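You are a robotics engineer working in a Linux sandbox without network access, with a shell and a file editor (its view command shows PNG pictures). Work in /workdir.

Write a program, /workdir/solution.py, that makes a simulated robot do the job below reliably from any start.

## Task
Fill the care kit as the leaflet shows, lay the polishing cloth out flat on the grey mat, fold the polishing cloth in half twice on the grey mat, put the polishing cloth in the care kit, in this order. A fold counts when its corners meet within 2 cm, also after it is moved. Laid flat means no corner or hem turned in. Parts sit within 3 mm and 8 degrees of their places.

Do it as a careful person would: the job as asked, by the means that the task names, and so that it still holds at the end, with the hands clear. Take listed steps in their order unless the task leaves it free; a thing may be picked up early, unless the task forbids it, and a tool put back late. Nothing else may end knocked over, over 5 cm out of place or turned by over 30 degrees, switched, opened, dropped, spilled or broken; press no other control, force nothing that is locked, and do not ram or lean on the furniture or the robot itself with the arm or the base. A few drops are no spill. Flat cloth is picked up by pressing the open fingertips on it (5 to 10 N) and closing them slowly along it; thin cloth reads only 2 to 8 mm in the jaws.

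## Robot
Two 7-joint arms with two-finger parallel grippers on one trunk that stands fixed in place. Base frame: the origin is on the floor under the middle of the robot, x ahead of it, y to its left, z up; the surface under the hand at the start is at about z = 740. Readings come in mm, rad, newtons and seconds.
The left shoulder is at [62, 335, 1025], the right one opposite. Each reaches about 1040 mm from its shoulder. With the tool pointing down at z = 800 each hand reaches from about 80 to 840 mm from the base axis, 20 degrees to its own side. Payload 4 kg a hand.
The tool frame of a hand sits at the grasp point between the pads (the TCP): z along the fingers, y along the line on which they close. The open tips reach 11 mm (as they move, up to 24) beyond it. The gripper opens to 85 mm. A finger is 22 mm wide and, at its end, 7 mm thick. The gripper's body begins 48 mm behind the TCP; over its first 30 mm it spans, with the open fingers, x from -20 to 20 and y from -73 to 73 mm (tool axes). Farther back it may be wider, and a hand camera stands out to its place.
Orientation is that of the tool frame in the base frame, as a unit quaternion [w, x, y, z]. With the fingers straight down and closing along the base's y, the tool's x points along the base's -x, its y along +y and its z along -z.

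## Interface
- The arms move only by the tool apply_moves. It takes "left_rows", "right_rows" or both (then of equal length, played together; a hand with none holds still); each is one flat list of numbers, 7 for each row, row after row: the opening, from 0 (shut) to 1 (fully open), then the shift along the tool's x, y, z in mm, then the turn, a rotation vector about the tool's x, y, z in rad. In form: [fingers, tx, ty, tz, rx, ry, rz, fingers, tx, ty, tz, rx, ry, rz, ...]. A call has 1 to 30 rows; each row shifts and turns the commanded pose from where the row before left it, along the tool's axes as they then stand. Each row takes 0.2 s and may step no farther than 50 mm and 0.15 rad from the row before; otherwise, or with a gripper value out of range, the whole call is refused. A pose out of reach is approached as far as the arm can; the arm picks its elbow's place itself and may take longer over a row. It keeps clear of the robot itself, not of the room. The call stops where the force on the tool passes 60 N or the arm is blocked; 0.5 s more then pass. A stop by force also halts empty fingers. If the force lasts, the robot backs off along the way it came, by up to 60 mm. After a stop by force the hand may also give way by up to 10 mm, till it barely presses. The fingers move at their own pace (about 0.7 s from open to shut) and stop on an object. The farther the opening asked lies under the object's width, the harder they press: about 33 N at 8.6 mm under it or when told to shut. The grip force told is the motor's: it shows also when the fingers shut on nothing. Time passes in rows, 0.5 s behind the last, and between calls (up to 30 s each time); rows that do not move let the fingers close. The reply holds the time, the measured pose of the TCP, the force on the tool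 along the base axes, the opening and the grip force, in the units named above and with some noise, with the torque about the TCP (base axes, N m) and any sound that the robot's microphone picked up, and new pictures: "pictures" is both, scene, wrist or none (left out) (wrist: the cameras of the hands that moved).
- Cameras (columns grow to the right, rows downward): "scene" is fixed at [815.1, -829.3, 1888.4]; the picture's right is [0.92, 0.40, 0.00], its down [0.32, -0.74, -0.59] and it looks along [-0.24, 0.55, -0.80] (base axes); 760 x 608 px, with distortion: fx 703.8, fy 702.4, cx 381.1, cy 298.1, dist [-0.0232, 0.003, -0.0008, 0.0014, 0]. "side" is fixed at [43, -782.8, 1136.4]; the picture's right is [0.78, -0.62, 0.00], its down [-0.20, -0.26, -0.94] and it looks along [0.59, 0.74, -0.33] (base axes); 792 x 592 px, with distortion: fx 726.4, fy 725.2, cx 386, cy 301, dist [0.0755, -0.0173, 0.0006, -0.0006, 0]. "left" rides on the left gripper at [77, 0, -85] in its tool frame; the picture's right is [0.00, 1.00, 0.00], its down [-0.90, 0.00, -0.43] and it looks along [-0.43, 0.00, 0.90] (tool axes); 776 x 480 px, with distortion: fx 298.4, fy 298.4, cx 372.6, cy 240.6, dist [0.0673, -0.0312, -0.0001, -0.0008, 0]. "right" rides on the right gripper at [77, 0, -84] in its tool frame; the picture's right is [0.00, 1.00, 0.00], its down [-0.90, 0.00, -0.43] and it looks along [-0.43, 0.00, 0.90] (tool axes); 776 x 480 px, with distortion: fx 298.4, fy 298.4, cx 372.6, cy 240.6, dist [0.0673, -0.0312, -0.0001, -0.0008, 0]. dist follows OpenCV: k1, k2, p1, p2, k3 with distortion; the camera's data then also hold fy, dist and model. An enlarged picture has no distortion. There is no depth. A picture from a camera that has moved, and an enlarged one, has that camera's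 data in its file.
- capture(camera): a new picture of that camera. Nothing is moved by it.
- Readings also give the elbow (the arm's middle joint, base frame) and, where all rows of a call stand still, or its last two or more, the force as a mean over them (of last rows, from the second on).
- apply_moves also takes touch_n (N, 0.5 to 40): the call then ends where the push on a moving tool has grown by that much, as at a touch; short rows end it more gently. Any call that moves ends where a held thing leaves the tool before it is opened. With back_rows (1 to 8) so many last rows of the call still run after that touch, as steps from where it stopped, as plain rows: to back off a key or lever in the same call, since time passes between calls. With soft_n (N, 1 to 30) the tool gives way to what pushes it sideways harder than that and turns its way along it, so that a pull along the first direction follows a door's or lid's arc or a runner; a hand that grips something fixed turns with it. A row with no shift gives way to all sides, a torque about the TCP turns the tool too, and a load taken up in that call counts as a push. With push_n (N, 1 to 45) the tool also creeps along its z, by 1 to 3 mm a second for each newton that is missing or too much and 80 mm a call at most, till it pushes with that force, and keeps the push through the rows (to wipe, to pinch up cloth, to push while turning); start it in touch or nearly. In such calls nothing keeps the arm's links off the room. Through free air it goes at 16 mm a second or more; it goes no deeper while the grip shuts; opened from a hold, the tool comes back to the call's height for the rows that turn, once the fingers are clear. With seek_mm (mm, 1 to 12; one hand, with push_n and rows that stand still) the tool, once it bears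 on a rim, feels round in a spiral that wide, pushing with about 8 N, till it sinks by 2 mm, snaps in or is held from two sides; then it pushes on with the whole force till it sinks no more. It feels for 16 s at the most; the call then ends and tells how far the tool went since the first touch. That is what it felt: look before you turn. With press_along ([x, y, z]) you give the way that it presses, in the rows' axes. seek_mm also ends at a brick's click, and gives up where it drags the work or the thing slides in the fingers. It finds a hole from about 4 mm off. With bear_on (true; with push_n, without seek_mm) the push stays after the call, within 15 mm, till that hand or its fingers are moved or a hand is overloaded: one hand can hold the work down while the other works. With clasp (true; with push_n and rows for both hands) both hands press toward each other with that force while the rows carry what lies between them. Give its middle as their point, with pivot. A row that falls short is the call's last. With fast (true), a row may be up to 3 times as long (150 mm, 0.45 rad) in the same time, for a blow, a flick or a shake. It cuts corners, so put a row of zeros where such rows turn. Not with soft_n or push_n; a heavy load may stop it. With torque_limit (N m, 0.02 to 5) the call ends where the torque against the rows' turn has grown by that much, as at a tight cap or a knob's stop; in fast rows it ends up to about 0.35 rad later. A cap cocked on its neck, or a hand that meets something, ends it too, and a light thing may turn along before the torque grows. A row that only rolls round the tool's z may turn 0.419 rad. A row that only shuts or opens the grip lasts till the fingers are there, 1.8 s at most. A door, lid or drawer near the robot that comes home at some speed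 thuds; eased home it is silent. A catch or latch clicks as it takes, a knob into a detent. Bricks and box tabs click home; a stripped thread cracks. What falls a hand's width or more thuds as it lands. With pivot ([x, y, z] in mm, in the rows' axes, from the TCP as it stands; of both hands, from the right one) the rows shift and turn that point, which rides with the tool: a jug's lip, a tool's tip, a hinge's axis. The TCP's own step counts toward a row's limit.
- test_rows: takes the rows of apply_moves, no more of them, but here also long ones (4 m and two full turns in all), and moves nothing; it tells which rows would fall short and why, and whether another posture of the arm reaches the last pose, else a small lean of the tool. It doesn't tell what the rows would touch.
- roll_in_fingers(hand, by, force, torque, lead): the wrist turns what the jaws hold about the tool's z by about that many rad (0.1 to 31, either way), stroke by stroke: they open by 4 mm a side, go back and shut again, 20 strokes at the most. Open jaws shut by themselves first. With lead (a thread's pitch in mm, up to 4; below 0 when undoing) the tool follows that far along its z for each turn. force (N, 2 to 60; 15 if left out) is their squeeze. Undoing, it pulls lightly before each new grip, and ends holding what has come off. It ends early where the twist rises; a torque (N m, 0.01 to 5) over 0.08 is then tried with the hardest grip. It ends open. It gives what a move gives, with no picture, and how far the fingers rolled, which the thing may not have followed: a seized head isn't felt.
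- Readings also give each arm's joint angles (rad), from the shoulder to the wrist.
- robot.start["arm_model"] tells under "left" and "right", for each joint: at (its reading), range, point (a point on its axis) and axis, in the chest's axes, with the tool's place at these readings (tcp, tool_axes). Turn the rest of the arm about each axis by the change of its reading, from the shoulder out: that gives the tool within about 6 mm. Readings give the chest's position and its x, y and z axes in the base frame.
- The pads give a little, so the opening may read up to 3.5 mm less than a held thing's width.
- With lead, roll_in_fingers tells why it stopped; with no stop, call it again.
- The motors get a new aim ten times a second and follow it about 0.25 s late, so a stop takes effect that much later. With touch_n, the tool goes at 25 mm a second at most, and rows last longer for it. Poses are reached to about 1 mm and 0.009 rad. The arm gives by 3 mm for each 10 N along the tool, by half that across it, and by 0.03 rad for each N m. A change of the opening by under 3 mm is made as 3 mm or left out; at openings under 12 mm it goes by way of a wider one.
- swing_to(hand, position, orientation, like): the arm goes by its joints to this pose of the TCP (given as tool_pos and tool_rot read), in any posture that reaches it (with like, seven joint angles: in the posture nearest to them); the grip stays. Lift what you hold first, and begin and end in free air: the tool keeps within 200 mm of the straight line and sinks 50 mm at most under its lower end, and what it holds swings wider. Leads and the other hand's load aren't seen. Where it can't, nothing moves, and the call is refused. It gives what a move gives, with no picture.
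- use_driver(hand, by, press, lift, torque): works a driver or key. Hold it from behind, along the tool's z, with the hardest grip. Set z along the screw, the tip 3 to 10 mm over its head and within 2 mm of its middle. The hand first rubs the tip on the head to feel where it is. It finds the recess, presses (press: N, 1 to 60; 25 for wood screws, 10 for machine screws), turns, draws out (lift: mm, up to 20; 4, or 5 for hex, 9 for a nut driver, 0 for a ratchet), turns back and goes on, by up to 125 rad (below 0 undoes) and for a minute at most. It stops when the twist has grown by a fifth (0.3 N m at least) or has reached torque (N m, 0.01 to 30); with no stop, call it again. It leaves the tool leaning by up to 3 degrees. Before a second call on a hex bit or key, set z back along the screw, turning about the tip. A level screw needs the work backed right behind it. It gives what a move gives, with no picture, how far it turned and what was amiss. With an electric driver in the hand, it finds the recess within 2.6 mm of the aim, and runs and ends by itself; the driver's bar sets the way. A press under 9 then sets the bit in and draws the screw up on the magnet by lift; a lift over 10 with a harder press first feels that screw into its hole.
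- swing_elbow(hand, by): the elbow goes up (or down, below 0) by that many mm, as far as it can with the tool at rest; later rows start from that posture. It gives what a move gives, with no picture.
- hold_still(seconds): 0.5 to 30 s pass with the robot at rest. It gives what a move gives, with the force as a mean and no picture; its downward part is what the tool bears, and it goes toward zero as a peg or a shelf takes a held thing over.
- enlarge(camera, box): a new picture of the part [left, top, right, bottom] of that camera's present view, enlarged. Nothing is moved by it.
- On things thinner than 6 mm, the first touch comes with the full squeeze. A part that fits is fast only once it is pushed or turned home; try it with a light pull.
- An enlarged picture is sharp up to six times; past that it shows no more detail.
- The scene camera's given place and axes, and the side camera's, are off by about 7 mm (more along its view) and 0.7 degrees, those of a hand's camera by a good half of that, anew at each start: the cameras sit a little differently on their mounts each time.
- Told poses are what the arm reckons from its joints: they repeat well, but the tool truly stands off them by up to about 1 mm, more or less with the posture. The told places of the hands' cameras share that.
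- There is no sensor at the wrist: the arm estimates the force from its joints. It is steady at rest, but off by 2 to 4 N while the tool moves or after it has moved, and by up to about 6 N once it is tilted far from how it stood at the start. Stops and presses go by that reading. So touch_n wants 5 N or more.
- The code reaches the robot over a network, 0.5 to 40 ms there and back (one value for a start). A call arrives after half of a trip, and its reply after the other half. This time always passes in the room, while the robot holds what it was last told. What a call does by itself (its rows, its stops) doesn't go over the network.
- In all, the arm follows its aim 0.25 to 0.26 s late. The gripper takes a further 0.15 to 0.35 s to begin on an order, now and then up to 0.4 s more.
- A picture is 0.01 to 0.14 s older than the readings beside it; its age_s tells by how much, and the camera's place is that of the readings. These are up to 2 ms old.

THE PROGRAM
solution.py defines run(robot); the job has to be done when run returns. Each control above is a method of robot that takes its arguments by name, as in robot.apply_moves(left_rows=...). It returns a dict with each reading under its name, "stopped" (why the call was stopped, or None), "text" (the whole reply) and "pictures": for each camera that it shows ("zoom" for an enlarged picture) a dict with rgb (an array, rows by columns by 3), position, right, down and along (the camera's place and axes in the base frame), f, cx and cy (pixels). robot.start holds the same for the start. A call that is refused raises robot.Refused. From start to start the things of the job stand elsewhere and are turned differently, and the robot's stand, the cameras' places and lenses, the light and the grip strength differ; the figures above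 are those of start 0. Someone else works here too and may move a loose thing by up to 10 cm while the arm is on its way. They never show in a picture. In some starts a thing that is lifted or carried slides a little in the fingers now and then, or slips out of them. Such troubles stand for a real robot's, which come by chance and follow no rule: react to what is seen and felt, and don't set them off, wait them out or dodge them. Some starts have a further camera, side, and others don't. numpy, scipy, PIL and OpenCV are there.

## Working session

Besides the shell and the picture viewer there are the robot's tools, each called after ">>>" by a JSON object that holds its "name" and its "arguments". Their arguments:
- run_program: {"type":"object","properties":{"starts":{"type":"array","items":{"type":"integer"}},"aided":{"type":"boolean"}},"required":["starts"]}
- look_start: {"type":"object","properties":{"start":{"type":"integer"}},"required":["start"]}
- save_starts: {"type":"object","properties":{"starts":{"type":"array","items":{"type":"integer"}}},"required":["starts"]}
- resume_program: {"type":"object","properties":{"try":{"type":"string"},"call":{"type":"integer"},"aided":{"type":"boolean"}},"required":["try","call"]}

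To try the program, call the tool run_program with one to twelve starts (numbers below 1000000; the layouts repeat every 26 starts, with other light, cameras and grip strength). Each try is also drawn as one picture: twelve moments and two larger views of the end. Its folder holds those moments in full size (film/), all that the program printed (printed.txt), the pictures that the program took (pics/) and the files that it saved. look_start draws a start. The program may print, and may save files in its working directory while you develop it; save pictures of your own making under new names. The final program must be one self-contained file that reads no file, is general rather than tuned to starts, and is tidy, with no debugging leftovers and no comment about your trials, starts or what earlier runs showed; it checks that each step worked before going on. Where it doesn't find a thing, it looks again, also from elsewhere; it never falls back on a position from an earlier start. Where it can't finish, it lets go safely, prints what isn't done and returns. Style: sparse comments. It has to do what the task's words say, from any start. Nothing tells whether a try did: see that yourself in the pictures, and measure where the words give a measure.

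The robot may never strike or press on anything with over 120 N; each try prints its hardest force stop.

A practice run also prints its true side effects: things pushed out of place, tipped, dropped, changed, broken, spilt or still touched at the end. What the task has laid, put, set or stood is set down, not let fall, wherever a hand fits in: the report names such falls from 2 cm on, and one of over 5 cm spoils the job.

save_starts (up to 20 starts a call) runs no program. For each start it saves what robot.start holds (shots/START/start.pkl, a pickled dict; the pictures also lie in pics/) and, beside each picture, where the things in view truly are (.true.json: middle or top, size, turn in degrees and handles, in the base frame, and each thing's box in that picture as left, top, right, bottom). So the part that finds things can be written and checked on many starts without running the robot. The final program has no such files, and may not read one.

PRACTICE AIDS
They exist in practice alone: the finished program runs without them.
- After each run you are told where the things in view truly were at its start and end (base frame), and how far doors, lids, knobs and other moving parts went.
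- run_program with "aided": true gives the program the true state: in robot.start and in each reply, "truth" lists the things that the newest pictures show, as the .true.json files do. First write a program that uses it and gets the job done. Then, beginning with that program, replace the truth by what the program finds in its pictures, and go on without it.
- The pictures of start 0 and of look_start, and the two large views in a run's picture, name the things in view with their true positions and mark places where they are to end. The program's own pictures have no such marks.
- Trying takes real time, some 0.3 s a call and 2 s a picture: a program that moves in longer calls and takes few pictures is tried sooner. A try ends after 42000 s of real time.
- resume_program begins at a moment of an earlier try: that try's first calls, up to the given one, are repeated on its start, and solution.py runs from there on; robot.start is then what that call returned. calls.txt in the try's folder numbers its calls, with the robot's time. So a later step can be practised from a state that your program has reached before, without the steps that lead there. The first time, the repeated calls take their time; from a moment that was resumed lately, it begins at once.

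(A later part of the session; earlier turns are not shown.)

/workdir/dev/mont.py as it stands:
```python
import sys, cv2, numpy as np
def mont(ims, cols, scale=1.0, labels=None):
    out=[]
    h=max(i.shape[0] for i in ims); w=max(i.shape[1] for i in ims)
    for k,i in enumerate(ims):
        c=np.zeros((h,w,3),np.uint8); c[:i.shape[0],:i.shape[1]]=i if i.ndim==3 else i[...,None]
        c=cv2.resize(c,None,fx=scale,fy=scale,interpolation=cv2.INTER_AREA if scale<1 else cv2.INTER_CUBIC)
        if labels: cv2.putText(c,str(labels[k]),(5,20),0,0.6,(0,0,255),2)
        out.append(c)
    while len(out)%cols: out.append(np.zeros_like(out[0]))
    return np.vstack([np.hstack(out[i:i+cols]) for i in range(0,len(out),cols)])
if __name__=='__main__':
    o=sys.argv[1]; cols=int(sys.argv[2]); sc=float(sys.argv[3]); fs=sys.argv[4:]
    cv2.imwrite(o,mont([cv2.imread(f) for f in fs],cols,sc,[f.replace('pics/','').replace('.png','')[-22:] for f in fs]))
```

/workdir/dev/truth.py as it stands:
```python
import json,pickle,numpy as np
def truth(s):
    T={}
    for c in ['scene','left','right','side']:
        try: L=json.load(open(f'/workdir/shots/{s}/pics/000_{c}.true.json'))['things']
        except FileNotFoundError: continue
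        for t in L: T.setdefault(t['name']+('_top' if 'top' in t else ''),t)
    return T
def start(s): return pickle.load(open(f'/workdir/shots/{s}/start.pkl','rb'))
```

View /workdir/view/a.png

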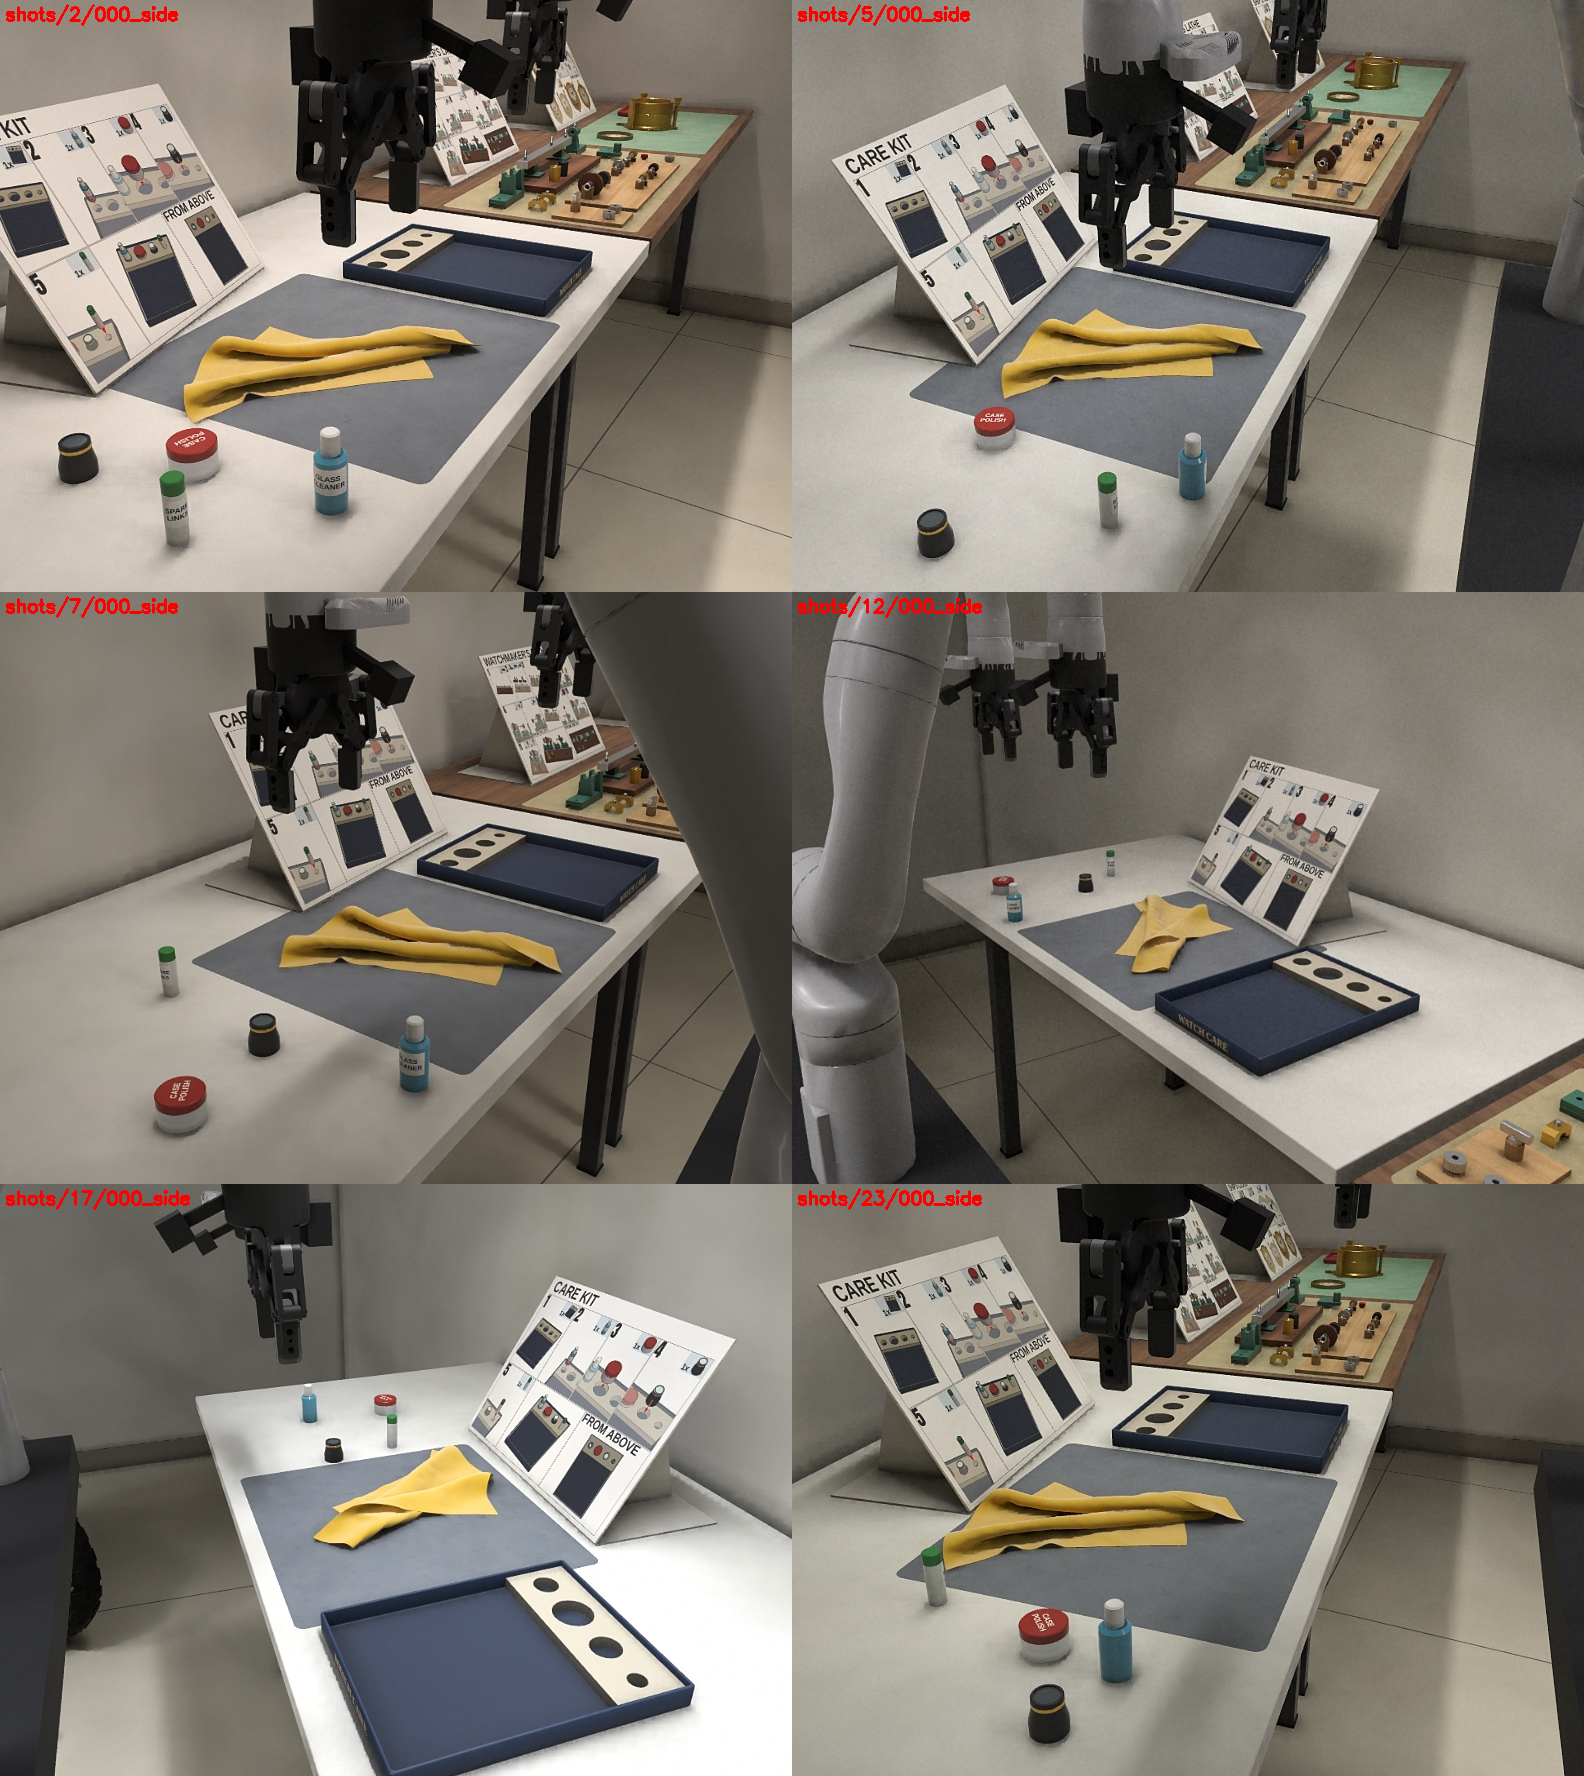

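View /workdir/view/b.png

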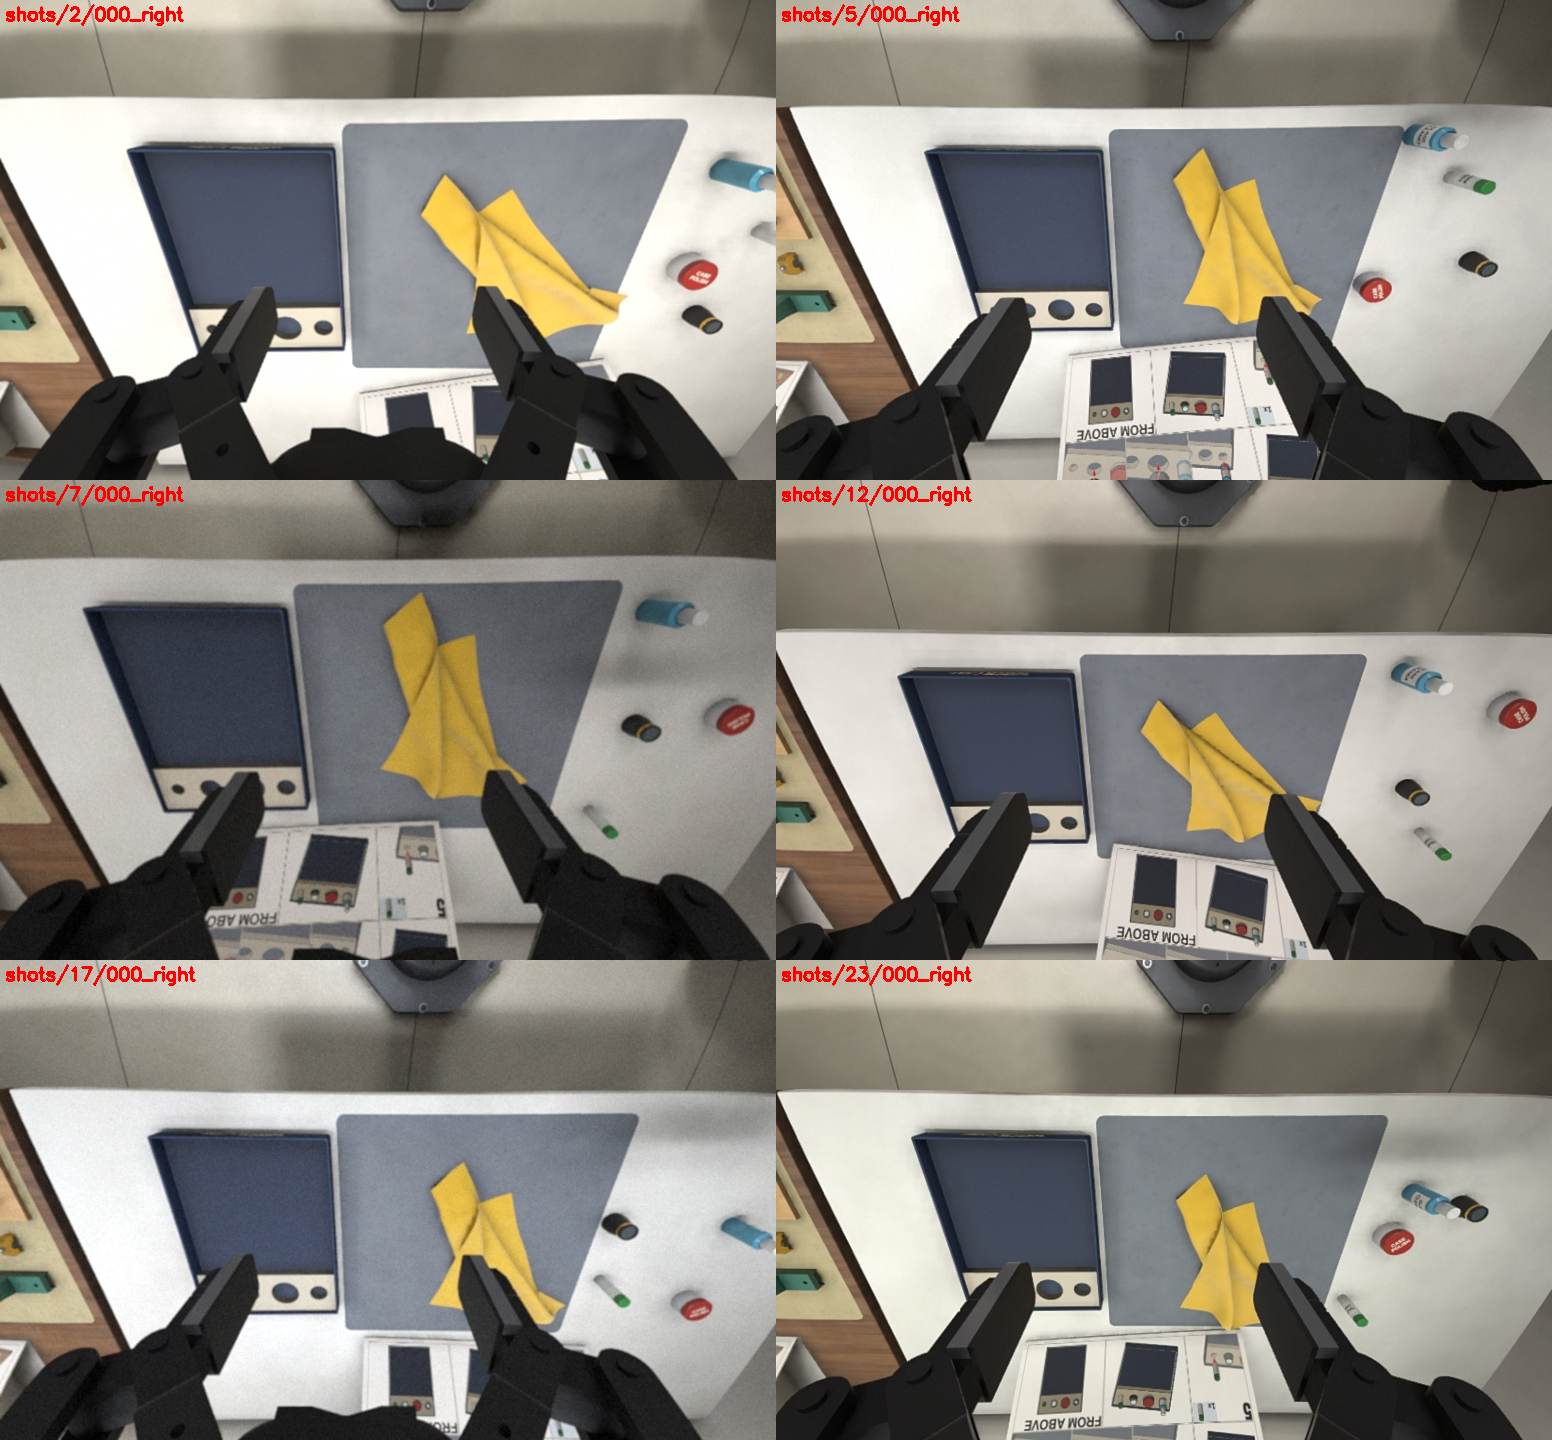

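```bash
cd /workdir; cat > solution.py <<'E'
import numpy as np, time, os, sys
from scipy.spatial.transform import Rotation as Rot
def pose(r,h):
    q=r[h+'_tool_rot']; return np.array(r[h+'_tool_pos']), Rot.from_quat([q[1],q[2],q[3],q[0]]).as_matrix()
DOWN=np.diag([-1.,1,-1])
def rows(p0,R0,p1,R1,g,n):
    out=[]; rv=Rot.from_matrix(R0.T@R1).as_rotvec()/n; R=R0
    for i in range(n):
        out+=[g,*(R.T@(p1-p0)/n),*rv]; R=R@Rot.from_rotvec(rv).as_matrix()
    return [float(v) for v in out]
def run(robot):
    print(os.getcwd(), os.listdir('.'), sys.version)
    print([a for a in dir(robot) if not a.startswith('_')])
    t=time.time()
    r=robot.enlarge(camera='side',box=[385,125,695,380]); print(r['text'], time.time()-t, r.keys(), {k:v for k,v in r['pictures']['zoom'].items() if k!='rgb'})
    r=robot.start
    p,R=pose(r,'right')
    R1=Rot.from_euler('y',-25,degrees=True).as_matrix()@DOWN
    t=time.time()
    r=robot.apply_moves(right_rows=rows(p,R,np.array([600,-80,950.]),R1,1,6),pictures='wrist'); print(r['text'],time.time()-t, r.keys())
    p,R=pose(r,'right'); print(p,Rot.from_matrix(R.T@R1).as_rotvec())
    t=time.time();r=robot.hold_still(seconds=1); print(r['text'],time.time()-t)
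    p,R=pose(r,'right'); print(p,Rot.from_matrix(R.T@R1).as_rotvec())
    t=time.time();r=robot.apply_moves(right_rows=rows(p,R,np.array([690,-382,900.]),DOWN,0,10),pictures='wrist'); print(r['text'],time.time()-t)
    p,R=pose(r,'right')
    t=time.time();r=robot.test_rows(right_rows=rows(p,R,np.array([890,-382,800.]),DOWN,0,10)); print(r,time.time()-t)
    r=robot.enlarge(camera='right',box=[250,150,500,300]); print(r['text'], {k:v for k,v in r['pictures']['zoom'].items() if k!='rgb'}, r['pictures']['zoom']['rgb'].shape)
    r=robot.capture(camera='scene'); print(r['text'], r.keys())
    print(r.get('truth'))
E
```

```text
(no output)
```

>>> {"name": "run_program", "arguments": {"starts": [0], "aided": true}}

```text
start 0: the program ran to its end; ended at 6 s after 7 calls; force stops 0; side effects: none; picture: runs/003_start0/film.png
truly, at the start (base frame, mm): link tube middle [605.0, 358.0, 769.0], turned -48.0 degrees; cleaner bottle middle [671.0, 206.0, 776.0], turned 177.0 degrees; polish tin middle [589.0, 259.0, 754.0], turned 154.0 degrees; black loupe middle [766.0, 289.0, 757.0], turned -10.0 degrees; polishing cloth middle [627.0, -71.0, 748.0], its own corners [[506.0, -50.0, 741.0], [457.0, -130.0, 749.0], [724.0, -157.0, 741.0], [728.0, 84.0, 742.0]], 44% lying open; grey mat top [615.0, -60.0, 740.0], turned -90.0 degrees; care kit top [557.0, -382.0, 745.0], turned -90.0 degrees; care kit middle [595.0, -382.0, 753.0], turned -90.0 degrees; care kit leaflet middle [884.0, -69.0, 873.0], turned -89.0 degrees
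truly, at the end (base frame, mm): link tube middle [605.0, 358.0, 769.0], turned -48.0 degrees; cleaner bottle middle [671.0, 206.0, 776.0], turned 177.0 degrees; polish tin middle [589.0, 259.0, 754.0], turned 154.0 degrees; black loupe middle [766.0, 289.0, 757.0], turned -10.0 degrees; polishing cloth middle [627.0, -71.0, 748.0], its own corners [[506.0, -50.0, 741.0], [457.0, -130.0, 749.0], [724.0, -157.0, 741.0], [728.0, 84.0, 742.0]], 44% lying open; grey mat top [615.0, -60.0, 740.0], turned -90.0 degrees; care kit top [557.0, -382.0, 745.0], turned -90.0 degrees; care kit middle [595.0, -382.0, 753.0], turned -90.0 degrees; care kit leaflet middle [884.0, -69.0, 873.0], turned -89.0 degrees; headstock middle [690.0, -798.0, 769.0], turned -90.0 degrees
grey mat', 'top': [615.0, -60.0, 740.0], 'size': [400.0, 400.0], 'yaw': -90.0}, {'name': 'care kit', 'top': [557.0, -382.0, 745.0], 'size': [216.0, 220.0], 'yaw': -90.0}, {'name': 'care kit', 'centre': [595.0, -382.0, 753.0], 'size': [228.0, 308.0, 26.0], 'yaw': -90.0, 'tilt': 0, 'foot_top_z': [740.0, 766.0]}, {'name': 'care kit leaflet', 'centre': [884.0, -69.0, 873.0], 'size': [420.0, 193.0, 265.0], 'yaw': -89.0, 'tilt': 0, 'foot_top_z': [740.0, 1005.0]}, {'name': 'headstock', 'centre': [690.0, -798.0, 769.0], 'size': [109.0, 34.0, 58.0], 'yaw': -90.0, 'tilt': 0, 'foot_top_z': [740.0, 798.0]}], 'pictures': {}} 0.7413923740386963
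3.14 times; it has an f, cx and cy of its own {'position': array([ 612.6, -382.5,  983.2]), 'right': array([-0.002 ,  1.    ,  0.0052]), 'down': array([ 9.034e-01, -4.000e-04,  4.287e-01]), 'along': array([ 0.4287,  0.0055, -0.9034]), 'f': 936.2, 'cx': 380.3, 'cy': 288.8, 'age_s': 0.037} (481, 776, 3)
taken dict_keys(['stopped', 'text', 'taken', 'truth', 'pictures'])
[{'name': 'link tube', 'centre': [605.0, 358.0, 769.0], 'size': [18.0, 18.0, 58.0], 'yaw': -48.0, 'tilt': 0, 'foot_top_z': [740.0, 798.0]}, {'name': 'cleaner bottle', 'centre': [671.0, 206.0, 776.0], 'size': [28.0, 28.0, 72.0], 'yaw': 177.0, 'tilt': 0, 'foot_top_z': [740.0, 812.0]}, {'name': 'polish tin', 'centre': [589.0, 259.0, 754.0], 'size': [44.0, 44.0, 29.0], 'yaw': 154.0, 'tilt': 0, 'foot_top_z': [740.0, 769.0]}, {'name': 'black loupe', 'centre': [766.0, 289.0, 757.0], 'size': [32.0, 32.0, 34.0], 'yaw': -10.0, 'tilt': 0, 'foot_top_z': [740.0, 774.0]}, {'name': 'polishing cloth', 'centre': [627.0, -71.0, 748.0], 'corners': [[772.0, -53.0, 746.0], [728.0, 84.0, 742.0], [457.0, -130.0, 749.0], [501.0, -171.0, 744.0]], 'top_z': 772.0, 'own_corners': [[506.0, -50.0, 741.0], [457.0, -130.0, 749.0], [724.0, -157.0, 741.0], [728.0, 84.0, 742.0]], 'lies_open': 0.44}, {'name': 'grey mat', 'top': [615.0, -60.0, 740.0], 'size': [400.0, 400.0], 'yaw': -90.0}, {'name': 'care kit', 'top': [557.0, -382.0, 745.0], 'size': [216.0, 220.0], 'yaw': -90.0}, {'name': 'care kit', 'centre': [595.0, -382.0, 753.0], 'size': [228.0, 308.0, 26.0], 'yaw': -90.0, 'tilt': 0, 'foot_top_z': [740.0, 766.0]}, {'name': 'care kit leaflet', 'centre': [884.0, -69.0, 873.0], 'size': [420.0, 193.0, 265.0], 'yaw': -89.0, 'tilt': 0, 'foot_top_z': [740.0, 1005.0]}, {'name': 'headstock', 'centre': [690.0, -798.0, 769.0], 'size': [109.0, 34.0, 58.0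], 'yaw': -90.0, 'tilt': 0, 'foot_top_z': [740.0, 798.0]}]
```

```bash
cd /workdir/runs/003_start0; ls -R . | head -60; cat calls.txt; cut -c1-700 printed.txt | grep -v -e '^left_' -e chest
```

```text
.:
calls.txt
film
film.png
pics
printed.txt
solution.py

./film:
00_0s.png
01_0s.png
02_6s.png
03_6s.png
04_6s.png
05_6s.png
06_6s.png
07_6s.png
08_6s.png
09_6s.png
10_6s.png
11_6s.png

./pics:
000_left.json
000_left.png
000_right.json
000_right.png
000_scene.json
000_scene.png
000_side.json
000_side.png
001_zoom.json
001_zoom.png
002_right.json
002_right.png
004_right.json
004_right.png
007_zoom.json
007_zoom.png
008_scene.json
008_scene.png
1 0.1 s enlarge
2 2.0 s apply_moves
3 3.6 s hold_still
4 6.1 s apply_moves
5 6.1 s test_rows
6 6.1 s enlarge
7 6.1 s capture
/workdir/runs/003_start0 ['.link', 'solution.py', 'printed.txt', 'pics'] 3.13.15 (main, Aug  5 2026, 12:25:43) [GCC 15.3.0]
['Refused', 'start']
2.31 times; it has an f, cx and cy of its own 1.909898281097412 dict_keys(['stopped', 'text', '2.31 times; it has an f, cx and cy of its own', 'truth', 'pictures']) {'position': array([  43. , -782.8, 1136.4]), 'right': array([ 0.7834, -0.6215,  0.    ]), 'down': array([-0.2043, -0.2575, -0.9444]), 'along': array([ 0.587 ,  0.7399, -0.3287]), 'f': 1676.1, 'cx': 44.8, 'cy': 405.2, 'age_s': 0.04}
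t: 2.0
right_tool_pos: [599.2, -79.4, 949.5]
right_tool_rot: [0.216, -0.001, 0.976, -0.002]
right_contact_force: [-1.9, -0.5, 0.3]
right_torque: [0.1, -0.37, 0.19]
right_grip_width: 85.2
right_finger_force: 0.0
right_joint angles: [0.182, 0.597, -0.59, 1.569, 0.808, 0.843, 2.023]
right_elbow: [291.0, -293.9, 1375.0]
right joints allow a turn about the tool's z of: [6.283, -1.222]
[599.2 -79.4 949.5] [-0.00347363 -0.00073053  0.00281943]
t: 3.6
right_tool_pos: [599.5, -79.7, 949.9]
right_tool_rot: [0.217, 0.0, 0.976, -0.001]
right_contact_force: [-1.9, -1.3, 0.7]
right_mean force: [-1.88, -1.21, 0.77]
right_torque: [0.16, -0.3, 0.23]
right_grip_width: 85.2
right_finger_force: 0.1
right_joint angles: [0.182, 0.597, -0.588, 1.569, 0.808, 0.843, 2.023]
right_elbow: [291.0, -293.9, 1375.0]
[599.5 -79.7 949.9] [-0.00195292  0.00122255  0.00043295]
t: 6.1
right_tool_pos: [689.9, -381.7, 899.4]
right_tool_rot: [0.0, -0.001, 1.0, 0.003]
right_contact_force: [0.1, -0.5, -0.1]
right_torque: [0.29, 0.16, -0.07]
right_grip_width: 0.0
right_finger_force: 26.4
right_joint angles: [-0.339, 0.988, -0.695, 0.915, 0.567, 1.395, 2.941]
right_elbow: [387.0, -451.9, 1259.9]
right joints allow a turn about the tool's z of: [6.283, -0.175]
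{'stopped': None, 'text': 'right hand would fall short: row 5, 6, 7, 8, 9, 10 (row 5: joint 7 at its end (1 is at the shoulder); short by 20.0 mm and 0.0 rad; no clear posture reaches the last pose from here; it does with the tool turned by [0.0, -0.524, 0.0] rad about the base axes)', 'right hand would fall short': 'row 5, 6, 7, 8, 9, 10 (row 5: joint 7 at its end (1 is at the shoulder); short by 20.0 mm and 0.0 rad; no clear posture reaches the last pose from here; it does with the tool turned by [0.0, -0.524, 0.0] rad about the base axes)', 'truth': [{'name': 'link tube', 'centre': [605.0, 358.0, 769.0], 'size': [18.0, 18.0, 58.0], 'yaw': -48.0, 'tilt': 0, 'foot_top_z': [740.0, 798.0]}, {
3.14 times; it has an f, cx and cy of its own {'position': array([ 612.6, -382.5,  983.2]), 'right': array([-0.002 ,  1.    ,  0.0052]), 'down': array([ 9.034e-01, -4.000e-04,  4.287e-01]), 'along': array([ 0.4287,  0.0055, -0.9034]), 'f': 936.2, 'cx': 380.3, 'cy': 288.8, 'age_s': 0.037} (481, 776, 3)
taken dict_keys(['stopped', 'text', 'taken', 'truth', 'pictures'])
[{'name': 'link tube', 'centre': [605.0, 358.0, 769.0], 'size': [18.0, 18.0, 58.0], 'yaw': -48.0, 'tilt': 0, 'foot_top_z': [740.0, 798.0]}, {'name': 'cleaner bottle', 'centre': [671.0, 206.0, 776.0], 'size': [28.0, 28.0, 72.0], 'yaw': 177.0, 'tilt': 0, 'foot_top_z': [740.0, 812.0]}, {'name': 'polish tin', 'centre': [589.0, 259.0, 754.0], 'size': [44.0, 44.0, 29.0], 'yaw': 154.0, 'tilt': 0, 'foot_top_z': [740.0, 769.0]}, {'name': 'black loupe', 'centre': [766.0, 289.0, 757.0], 'size': [32.0, 32.0, 34.0], 'yaw': -10.0, 'tilt': 0, 'foot_top_z': [740.0, 774.0]}, {'name': 'polishing cloth', 'centre': [627.0, -71.0, 748.0], 'corners': [[772.0, -53.0, 746.0], [728.0, 84.0, 742.0], [457.0, -130.0, 7
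```

```bash
cd /workdir/runs/003_start0; python3 ../../dev/mont.py ../../view/a.png 2 1.0 pics/001_zoom.png pics/002_right.png pics/004_right.png pics/007_zoom.png
```

```text
(no output)
```

View /workdir/view/a.png

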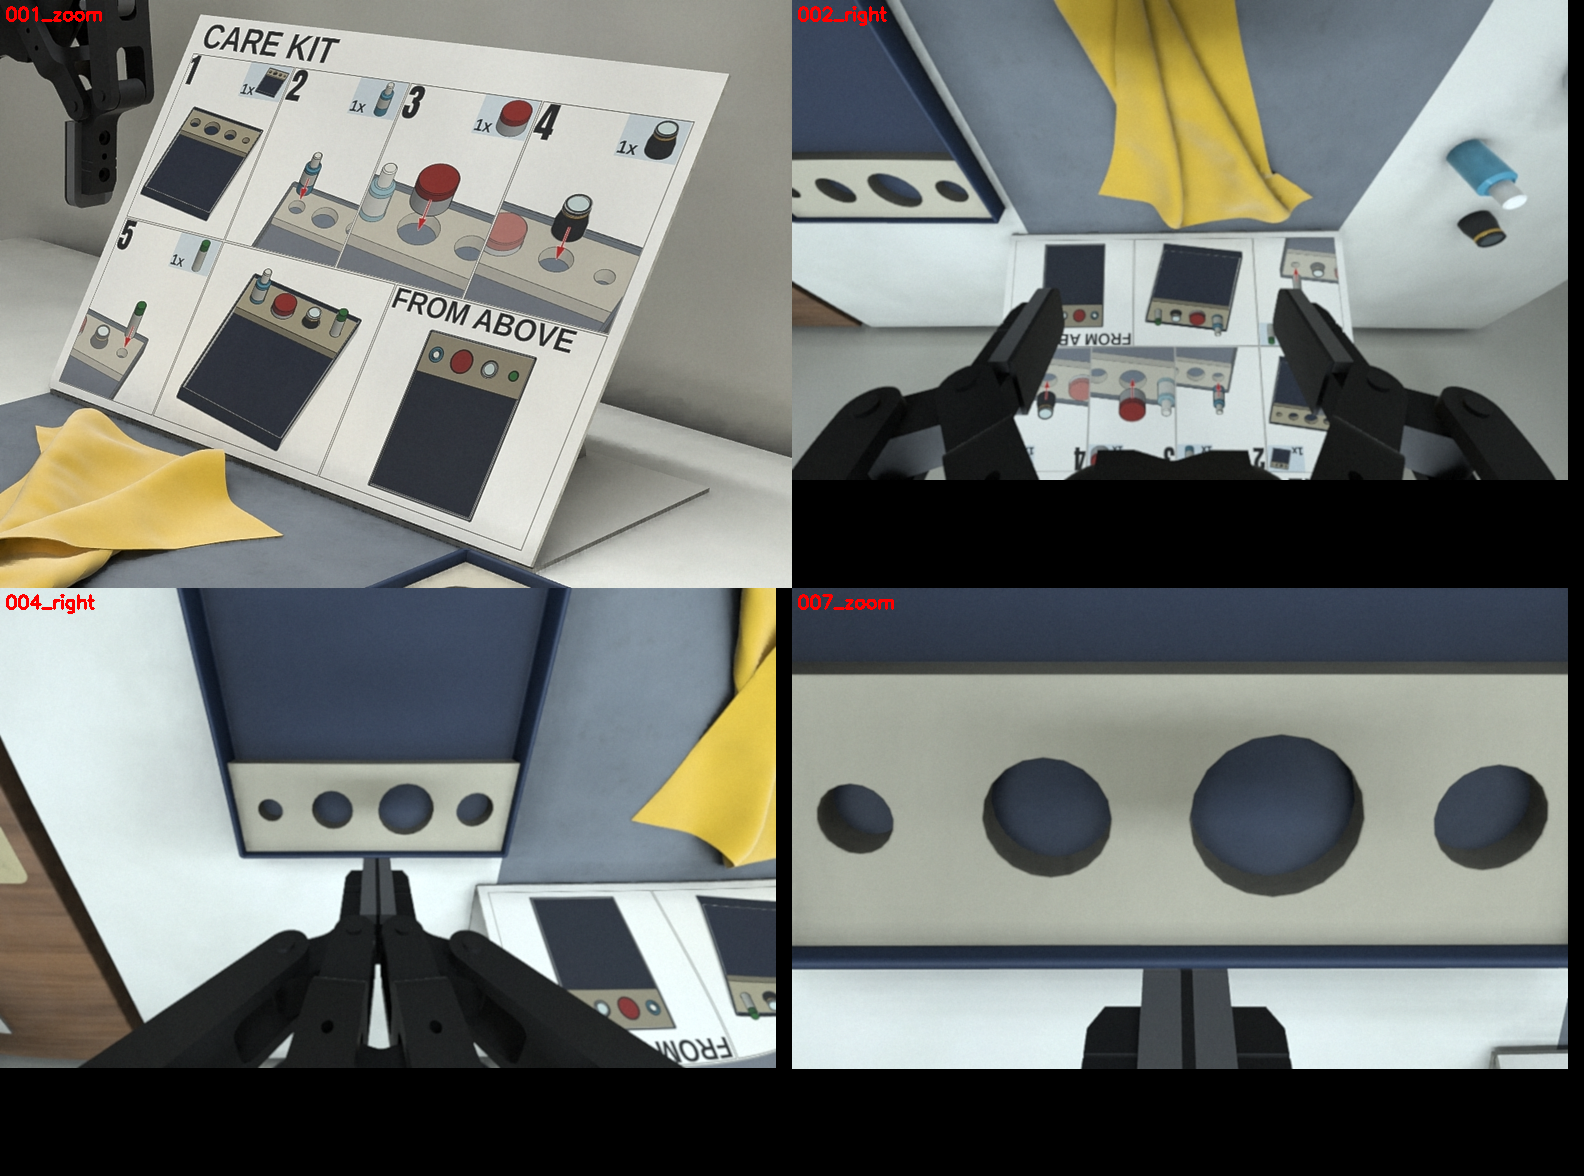

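View /workdir/runs/003_start0/film.png

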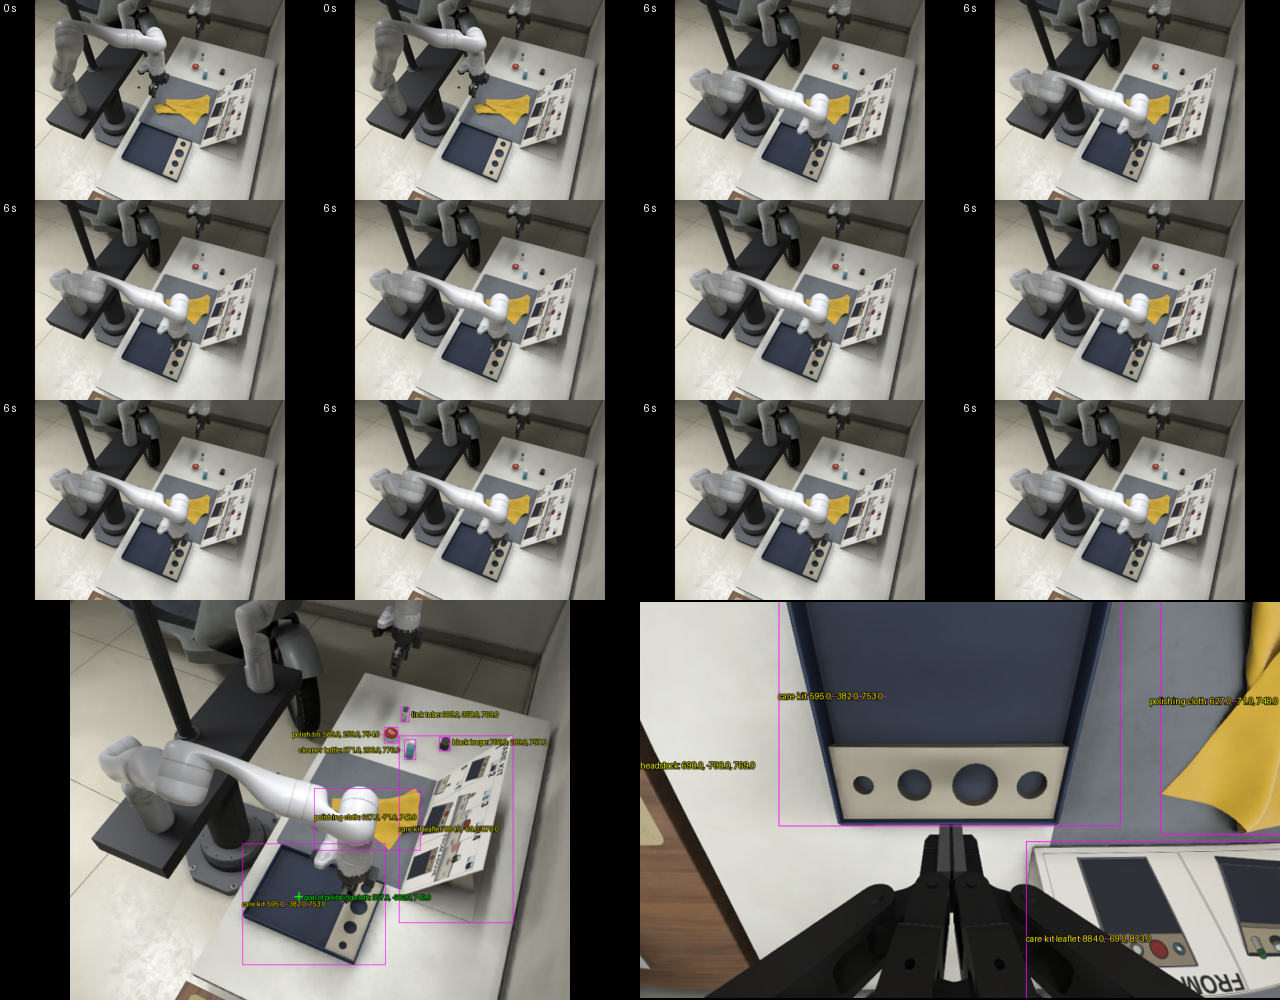

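```bash
cd /workdir/runs/003_start0; grep -E 'chest axes|allow' printed.txt | cut -c1-300; cd /workdir/dev; python3 -c "
from truth import *
from scipy.spatial.transform import Rotation as Rot
for s in range(26):
    d=start(s); o=[]
    for h in ['left','right']:
        q=d[h+'_tool_rot']; R=Rot.from_quat([q[1],q[2],q[3],q[0]]).as_matrix(); p=np.array(d[h+'_tool_pos']); c=d['pictures'][h]
        o.append(((R.T@(c['position']-p)).round().tolist(), (R.T@c['along']).round(2).tolist(), d[h+'_joint angles']))
    print(s,o, d['left_tool_rot'])
"
```

```text
right joints allow a turn about the tool's z of: [6.283, -1.222]
chest axes: [[1.0, 0.0, 0.0], [0.0, 1.0, 0.0], [0.0, 0.0, 1.0]] 8.01267147064209 dict_keys(['stopped', 'text', 't', 'left_tool_pos', 'left_tool_rot', 'left_contact_force', 'left_torque', 'left_grip_width', 'left_finger_force', 'left_joint angles', 'left_elbow', 'right_tool_pos', 'right_tool_rot', 'r
chest axes: [[1.0, 0.0, 0.0], [0.0, 1.0, 0.0], [0.0, 0.0, 1.0]] 2.6881401538848877
right joints allow a turn about the tool's z of: [6.283, -0.175]
chest axes: [[1.0, 0.0, 0.0], [0.0, 1.0, 0.0], [0.0, 0.0, 1.0]] 6.561579465866089
0 [([77.0, -1.0, -84.0], [-0.43, 0.0, 0.9], [0.429, 0.592, 0.766, 1.401, -0.41, 1.312, -2.787]), ([77.0, 0.0, -84.0], [-0.43, -0.0, 0.9], [-0.162, 0.564, -0.798, 1.447, 0.407, 1.3, 2.478])] [0.0, 0.0, 1.0, 0.0]
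1 [([77.0, -1.0, -84.0], [-0.43, 0.0, 0.9], [-0.817, 0.093, 0.047, 1.655, -0.003, 1.395, -2.276]), ([77.0, -0.0, -83.0], [-0.43, 0.0, 0.9], [0.01, 0.346, -0.634, 1.501, 0.206, 1.365, 2.485])] [0.0, 0.001, 1.0, 0.0]
2 [([78.0, -0.0, -84.0], [-0.43, 0.0, 0.9], [-0.318, 0.431, -0.737, 1.592, 0.302, 1.237, 2.669]), ([77.0, 0.0, -83.0], [-0.43, -0.0, 0.9], [-0.136, 0.55, -0.796, 1.361, 0.389, 1.389, 2.487])] [0.0, 0.001, 1.0, 0.0]
3 [([77.0, 1.0, -84.0], [-0.43, -0.0, 0.9], [0.6, 0.527, 1.047, 1.464, -0.456, 1.414, -2.683]), ([76.0, 0.0, -83.0], [-0.43, -0.0, 0.9], [0.07, 0.604, -0.62, 1.304, 0.346, 1.34, 2.459])] [-0.001, 0.0, 1.0, 0.0]
4 [([78.0, 0.0, -84.0], [-0.43, -0.0, 0.9], [-0.408, 0.653, -0.869, 1.395, 0.499, 1.323, 2.66]), ([77.0, 0.0, -83.0], [-0.43, -0.0, 0.9], [0.01, 0.586, -0.635, 1.379, 0.349, 1.29, 2.478])] [0.0, 0.0, 1.0, 0.0]
5 [([77.0, 1.0, -84.0], [-0.43, 0.0, 0.9], [-0.592, 0.499, -1.141, 1.557, 0.459, 1.382, 2.553]), ([77.0, 0.0, -83.0], [-0.43, -0.0, 0.9], [0.236, 0.353, -0.431, 1.295, 0.145, 1.524, 2.494])] [0.001, 0.002, 1.0, 0.0]
6 [([76.0, 1.0, -84.0], [-0.43, 0.0, 0.9], [-0.559, 0.419, -1.045, 1.471, 0.363, 1.457, 2.655]), ([77.0, -0.0, -83.0], [-0.43, 0.0, 0.9], [0.154, 0.604, -0.531, 1.243, 0.297, 1.368, 2.477])] [0.0, 0.001, 1.0, 0.0]
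7 [([76.0, -1.0, -84.0], [-0.43, 0.0, 0.9], [-0.079, 0.543, -0.702, 1.379, 0.349, 1.344, 2.513]), ([77.0, 0.0, -83.0], [-0.43, 0.0, 0.9], [-0.143, 0.319, -0.77, 1.524, 0.223, 1.388, 2.499])] [0.0, 0.0, 1.0, 0.0]
8 [([77.0, 1.0, -84.0], [-0.43, -0.0, 0.9], [-0.553, 0.45, -1.072, 1.494, 0.396, 1.431, 2.611]), ([76.0, -0.0, -84.0], [-0.43, 0.0, 0.9], [0.297, 0.382, -0.379, 1.379, 0.145, 1.403, 2.473])] [0.0, 0.0, 1.0, 0.0]
9 [([78.0, 0.0, -84.0], [-0.43, 0.0, 0.9], [-0.384, 0.613, -1.012, 1.414, 0.517, 1.396, 2.508]), ([77.0, 0.0, -84.0], [-0.43, -0.0, 0.9], [-0.274, 0.288, -0.869, 1.524, 0.22, 1.433, 2.536])] [0.001, 0.0, 1.0, -0.001]
10 [([78.0, 1.0, -84.0], [-0.43, -0.0, 0.9], [-0.553, 0.801, -1.257, 1.386, 0.756, 1.48, 2.475]), ([77.0, 0.0, -83.0], [-0.43, 0.0, 0.9], [-0.188, 0.555, -0.827, 1.433, 0.41, 1.332, 2.482])] [0.001, 0.0, 1.0, 0.0]
11 [([76.0, 1.0, -84.0], [-0.43, 0.0, 0.9], [-0.513, 0.466, -1.033, 1.527, 0.405, 1.379, 2.59]), ([77.0, -0.0, -83.0], [-0.43, 0.0, 0.9], [-0.187, 0.578, -0.824, 1.473, 0.428, 1.279, 2.457])] [0.0, 0.0, 1.0, 0.0]
12 [([76.0, 0.0, -84.0], [-0.43, -0.0, 0.9], [-0.328, 0.393, -0.768, 1.449, 0.272, 1.408, 2.697]), ([76.0, -0.0, -84.0], [-0.43, -0.0, 0.9], [0.225, 0.346, -0.424, 1.339, 0.141, 1.487, 2.503])] [0.0, 0.0, 1.0, 0.0]
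13 [([76.0, 0.0, -84.0], [-0.43, 0.0, 0.9], [-0.501, 0.831, -1.234, 1.332, 0.775, 1.492, 2.475]), ([77.0, -0.0, -84.0], [-0.43, 0.0, 0.9], [-0.134, 0.529, -0.787, 1.316, 0.368, 1.443, 2.512])] [0.0, 0.0, 1.0, 0.0]
14 [([76.0, -0.0, -84.0], [-0.43, 0.0, 0.9], [0.799, 0.417, 1.225, 1.475, -0.391, 1.517, -2.724]), ([77.0, -0.0, -84.0], [-0.43, 0.0, 0.9], [0.398, 0.405, -0.288, 1.269, 0.113, 1.484, 2.468])] [0.002, 0.001, 1.0, 0.001]
15 [([76.0, -1.0, -84.0], [-0.43, -0.0, 0.9], [-0.749, 0.503, -1.295, 1.567, 0.487, 1.442, 2.564]), ([77.0, -0.0, -83.0], [-0.43, -0.0, 0.9], [-0.201, 0.52, -0.843, 1.349, 0.384, 1.438, 2.517])] [0.001, -0.001, 1.0, 0.0]
16 [([76.0, -1.0, -84.0], [-0.43, -0.0, 0.9], [-0.532, 0.44, -1.026, 1.511, 0.379, 1.403, 2.627]), ([74.0, -0.0, -78.0], [-0.43, -0.0, 0.9], [-0.141, 0.574, -0.798, 1.422, 0.412, 1.316, 2.463])] [0.0, 0.0, 1.0, 0.001]
17 [([76.0, 0.0, -84.0], [-0.43, -0.0, 0.9], [-0.227, 0.447, -0.667, 1.566, 0.286, 1.227, 2.653]), ([77.0, -0.0, -83.0], [-0.43, -0.0, 0.9], [-0.152, 0.314, -0.771, 1.529, 0.22, 1.386, 2.506])] [0.0, -0.001, 1.0, -0.001]
18 [([78.0, -1.0, -84.0], [-0.43, -0.0, 0.9], [0.208, 0.532, 0.606, 1.414, -0.305, 1.29, -2.724]), ([77.0, 0.0, -84.0], [-0.43, 0.0, 0.9], [0.251, 0.625, -0.438, 1.183, 0.253, 1.386, 2.48])] [0.0, 0.0, 1.0, 0.0]
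19 [([77.0, -1.0, -84.0], [-0.43, -0.0, 0.9], [0.38, 0.419, 0.693, 1.566, -0.278, 1.257, -2.787]), ([77.0, 0.0, -83.0], [-0.43, -0.0, 0.9], [0.19, 0.628, -0.525, 1.208, 0.305, 1.382, 2.454])] [0.0, 0.0, 1.0, 0.0]
20 [([77.0, -1.0, -84.0], [-0.43, 0.0, 0.9], [0.639, 0.585, 1.143, 1.566, -0.541, 1.344, -2.574]), ([76.0, 0.0, -81.0], [-0.43, -0.0, 0.9], [0.264, 0.379, -0.4, 1.398, 0.145, 1.395, 2.477])] [0.0, 0.0, 1.0, 0.0]
21 [([76.0, 1.0, -84.0], [-0.43, 0.0, 0.9], [-0.895, 0.091, -0.052, 1.637, 0.005, 1.412, -2.299]), ([77.0, -0.0, -83.0], [-0.43, 0.0, 0.9], [-0.058, 0.557, -0.714, 1.34, 0.358, 1.372, 2.494])] [0.0, 0.001, 1.0, 0.001]
22 [([75.0, -0.0, -84.0], [-0.43, -0.0, 0.9], [-0.689, 0.545, -1.25, 1.63, 0.527, 1.356, 2.508]), ([77.0, 0.0, -83.0], [-0.43, -0.0, 0.9], [0.099, 0.393, -0.609, 1.45, 0.225, 1.368, 2.424])] [0.0, 0.0, 1.0, 0.001]
23 [([76.0, -1.0, -84.0], [-0.43, -0.0, 0.9], [-0.08, 0.539, -0.7, 1.379, 0.346, 1.346, 2.517]), ([77.0, -0.0, -84.0], [-0.43, -0.0, 0.9], [-0.262, 0.264, -0.824, 1.524, 0.194, 1.438, 2.571])] [0.0, 0.0, 1.0, 0.0]
24 [([78.0, -1.0, -84.0], [-0.43, -0.0, 0.9], [-0.44, 0.459, -0.93, 1.548, 0.375, 1.325, 2.608]), ([77.0, 0.0, -83.0], [-0.43, 0.0, 0.9], [0.035, 0.546, -0.616, 1.26, 0.309, 1.428, 2.517])] [0.0, 0.0, 1.0, 0.0]
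25 [([77.0, -1.0, -84.0], [-0.43, -0.0, 0.9], [0.672, 0.621, 1.222, 1.576, -0.593, 1.365, -2.527]), ([77.0, -0.0, -84.0], [-0.43, -0.0, 0.9], [0.15, 0.41, -0.569, 1.452, 0.223, 1.342, 2.41])] [0.0, 0.0, 1.0, 0.0]
```

```bash
cd /workdir/dev; python3 -c "
from truth import *
from mont import mont
import cv2
ims=[]
for s in range(40):
    d=start(s); m=d['arm_model']['right']
    print(s, np.linalg.norm(np.array(m['tcp'])-m['point'][6]).round(1), np.linalg.norm(np.array(m['tcp'])-m['point'][5]).round(1), d['right_grip_width'], m['point'][0], end=' | ')
    if s<24: ims.append(d['pictures']['left']['rgb'][...,::-1].copy())
cv2.imwrite('../view/a.png',mont(ims,4,0.6,list(range(24))))
"
```

```text
0 142.1 309.5 85.2 [60.0, -330.0, -128.4] | 1 142.1 309.5 85.2 [60.0, -330.0, -128.4] | 2 142.0 309.5 85.2 [60.0, -330.0, -128.4] | 3 142.1 309.5 85.1 [60.0, -330.0, -128.4] | 4 142.1 309.5 85.2 [60.0, -330.0, -128.4] | 5 142.1 309.5 85.1 [60.0, -330.0, -128.4] | 6 142.0 309.5 85.3 [60.0, -330.0, -128.4] | 7 142.0 309.5 85.2 [60.0, -330.0, -128.4] | 8 142.0 309.4 85.3 [60.0, -330.0, -128.4] | 9 142.0 309.5 85.3 [60.0, -330.0, -128.4] | 10 142.0 309.5 85.2 [60.0, -330.0, -128.4] | 11 142.0 309.5 85.3 [60.0, -330.0, -128.4] | 12 142.0 309.5 85.1 [60.0, -330.0, -128.4] | 13 142.0 309.5 85.1 [60.0, -330.0, -128.4] | 14 142.0 309.5 85.2 [60.0, -330.0, -128.4] | 15 142.0 309.5 85.3 [60.0, -330.0, -128.4] | 16 142.0 309.5 85.2 [60.0, -330.0, -128.4] | 17 142.1 309.5 85.3 [60.0, -330.0, -128.4] | 18 142.1 309.5 85.1 [60.0, -330.0, -128.4] | 19 142.0 309.5 85.2 [60.0, -330.0, -128.4] | 20 142.1 309.5 85.2 [60.0, -330.0, -128.4] | 21 142.0 309.5 85.2 [60.0, -330.0, -128.4] | 22 142.1 309.5 85.1 [60.0, -330.0, -128.4] | 23 142.1 309.5 85.2 [60.0, -330.0, -128.4] | 24 142.0 309.5 85.0 [60.0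, -330.0, -128.4] | 25 142.0 309.5 85.1 [60.0, -330.0, -128.4] | 26 142.1 309.5 85.1 [60.0, -330.0, -128.4] | 27 142.1 309.5 85.2 [60.0, -330.0, -128.4] | 28 142.0 309.5 85.1 [60.0, -330.0, -128.4] | 29 142.0 309.5 85.1 [60.0, -330.0, -128.4] | 30 142.1 309.5 85.2 [60.0, -330.0, -128.4] | 31 142.1 309.5 85.2 [60.0, -330.0, -128.4] | 32 142.0 309.5 85.3 [60.0, -330.0, -128.4] | 33 142.1 309.5 85.1 [60.0, -330.0, -128.4] | 34 142.0 309.5 85.1 [60.0, -330.0, -128.4] | 35 142.1 309.5 85.1 [60.0, -330.0, -128.4] | 36 142.0 309.5 85.2 [60.0, -330.0, -128.4] | 37 142.0 309.5 85.1 [60.0, -330.0, -128.4] | 38 142.1 309.5 85.2 [60.0, -330.0, -128.4] | 39 142.0 309.5 85.1 [60.0, -330.0, -128.4] | 
```

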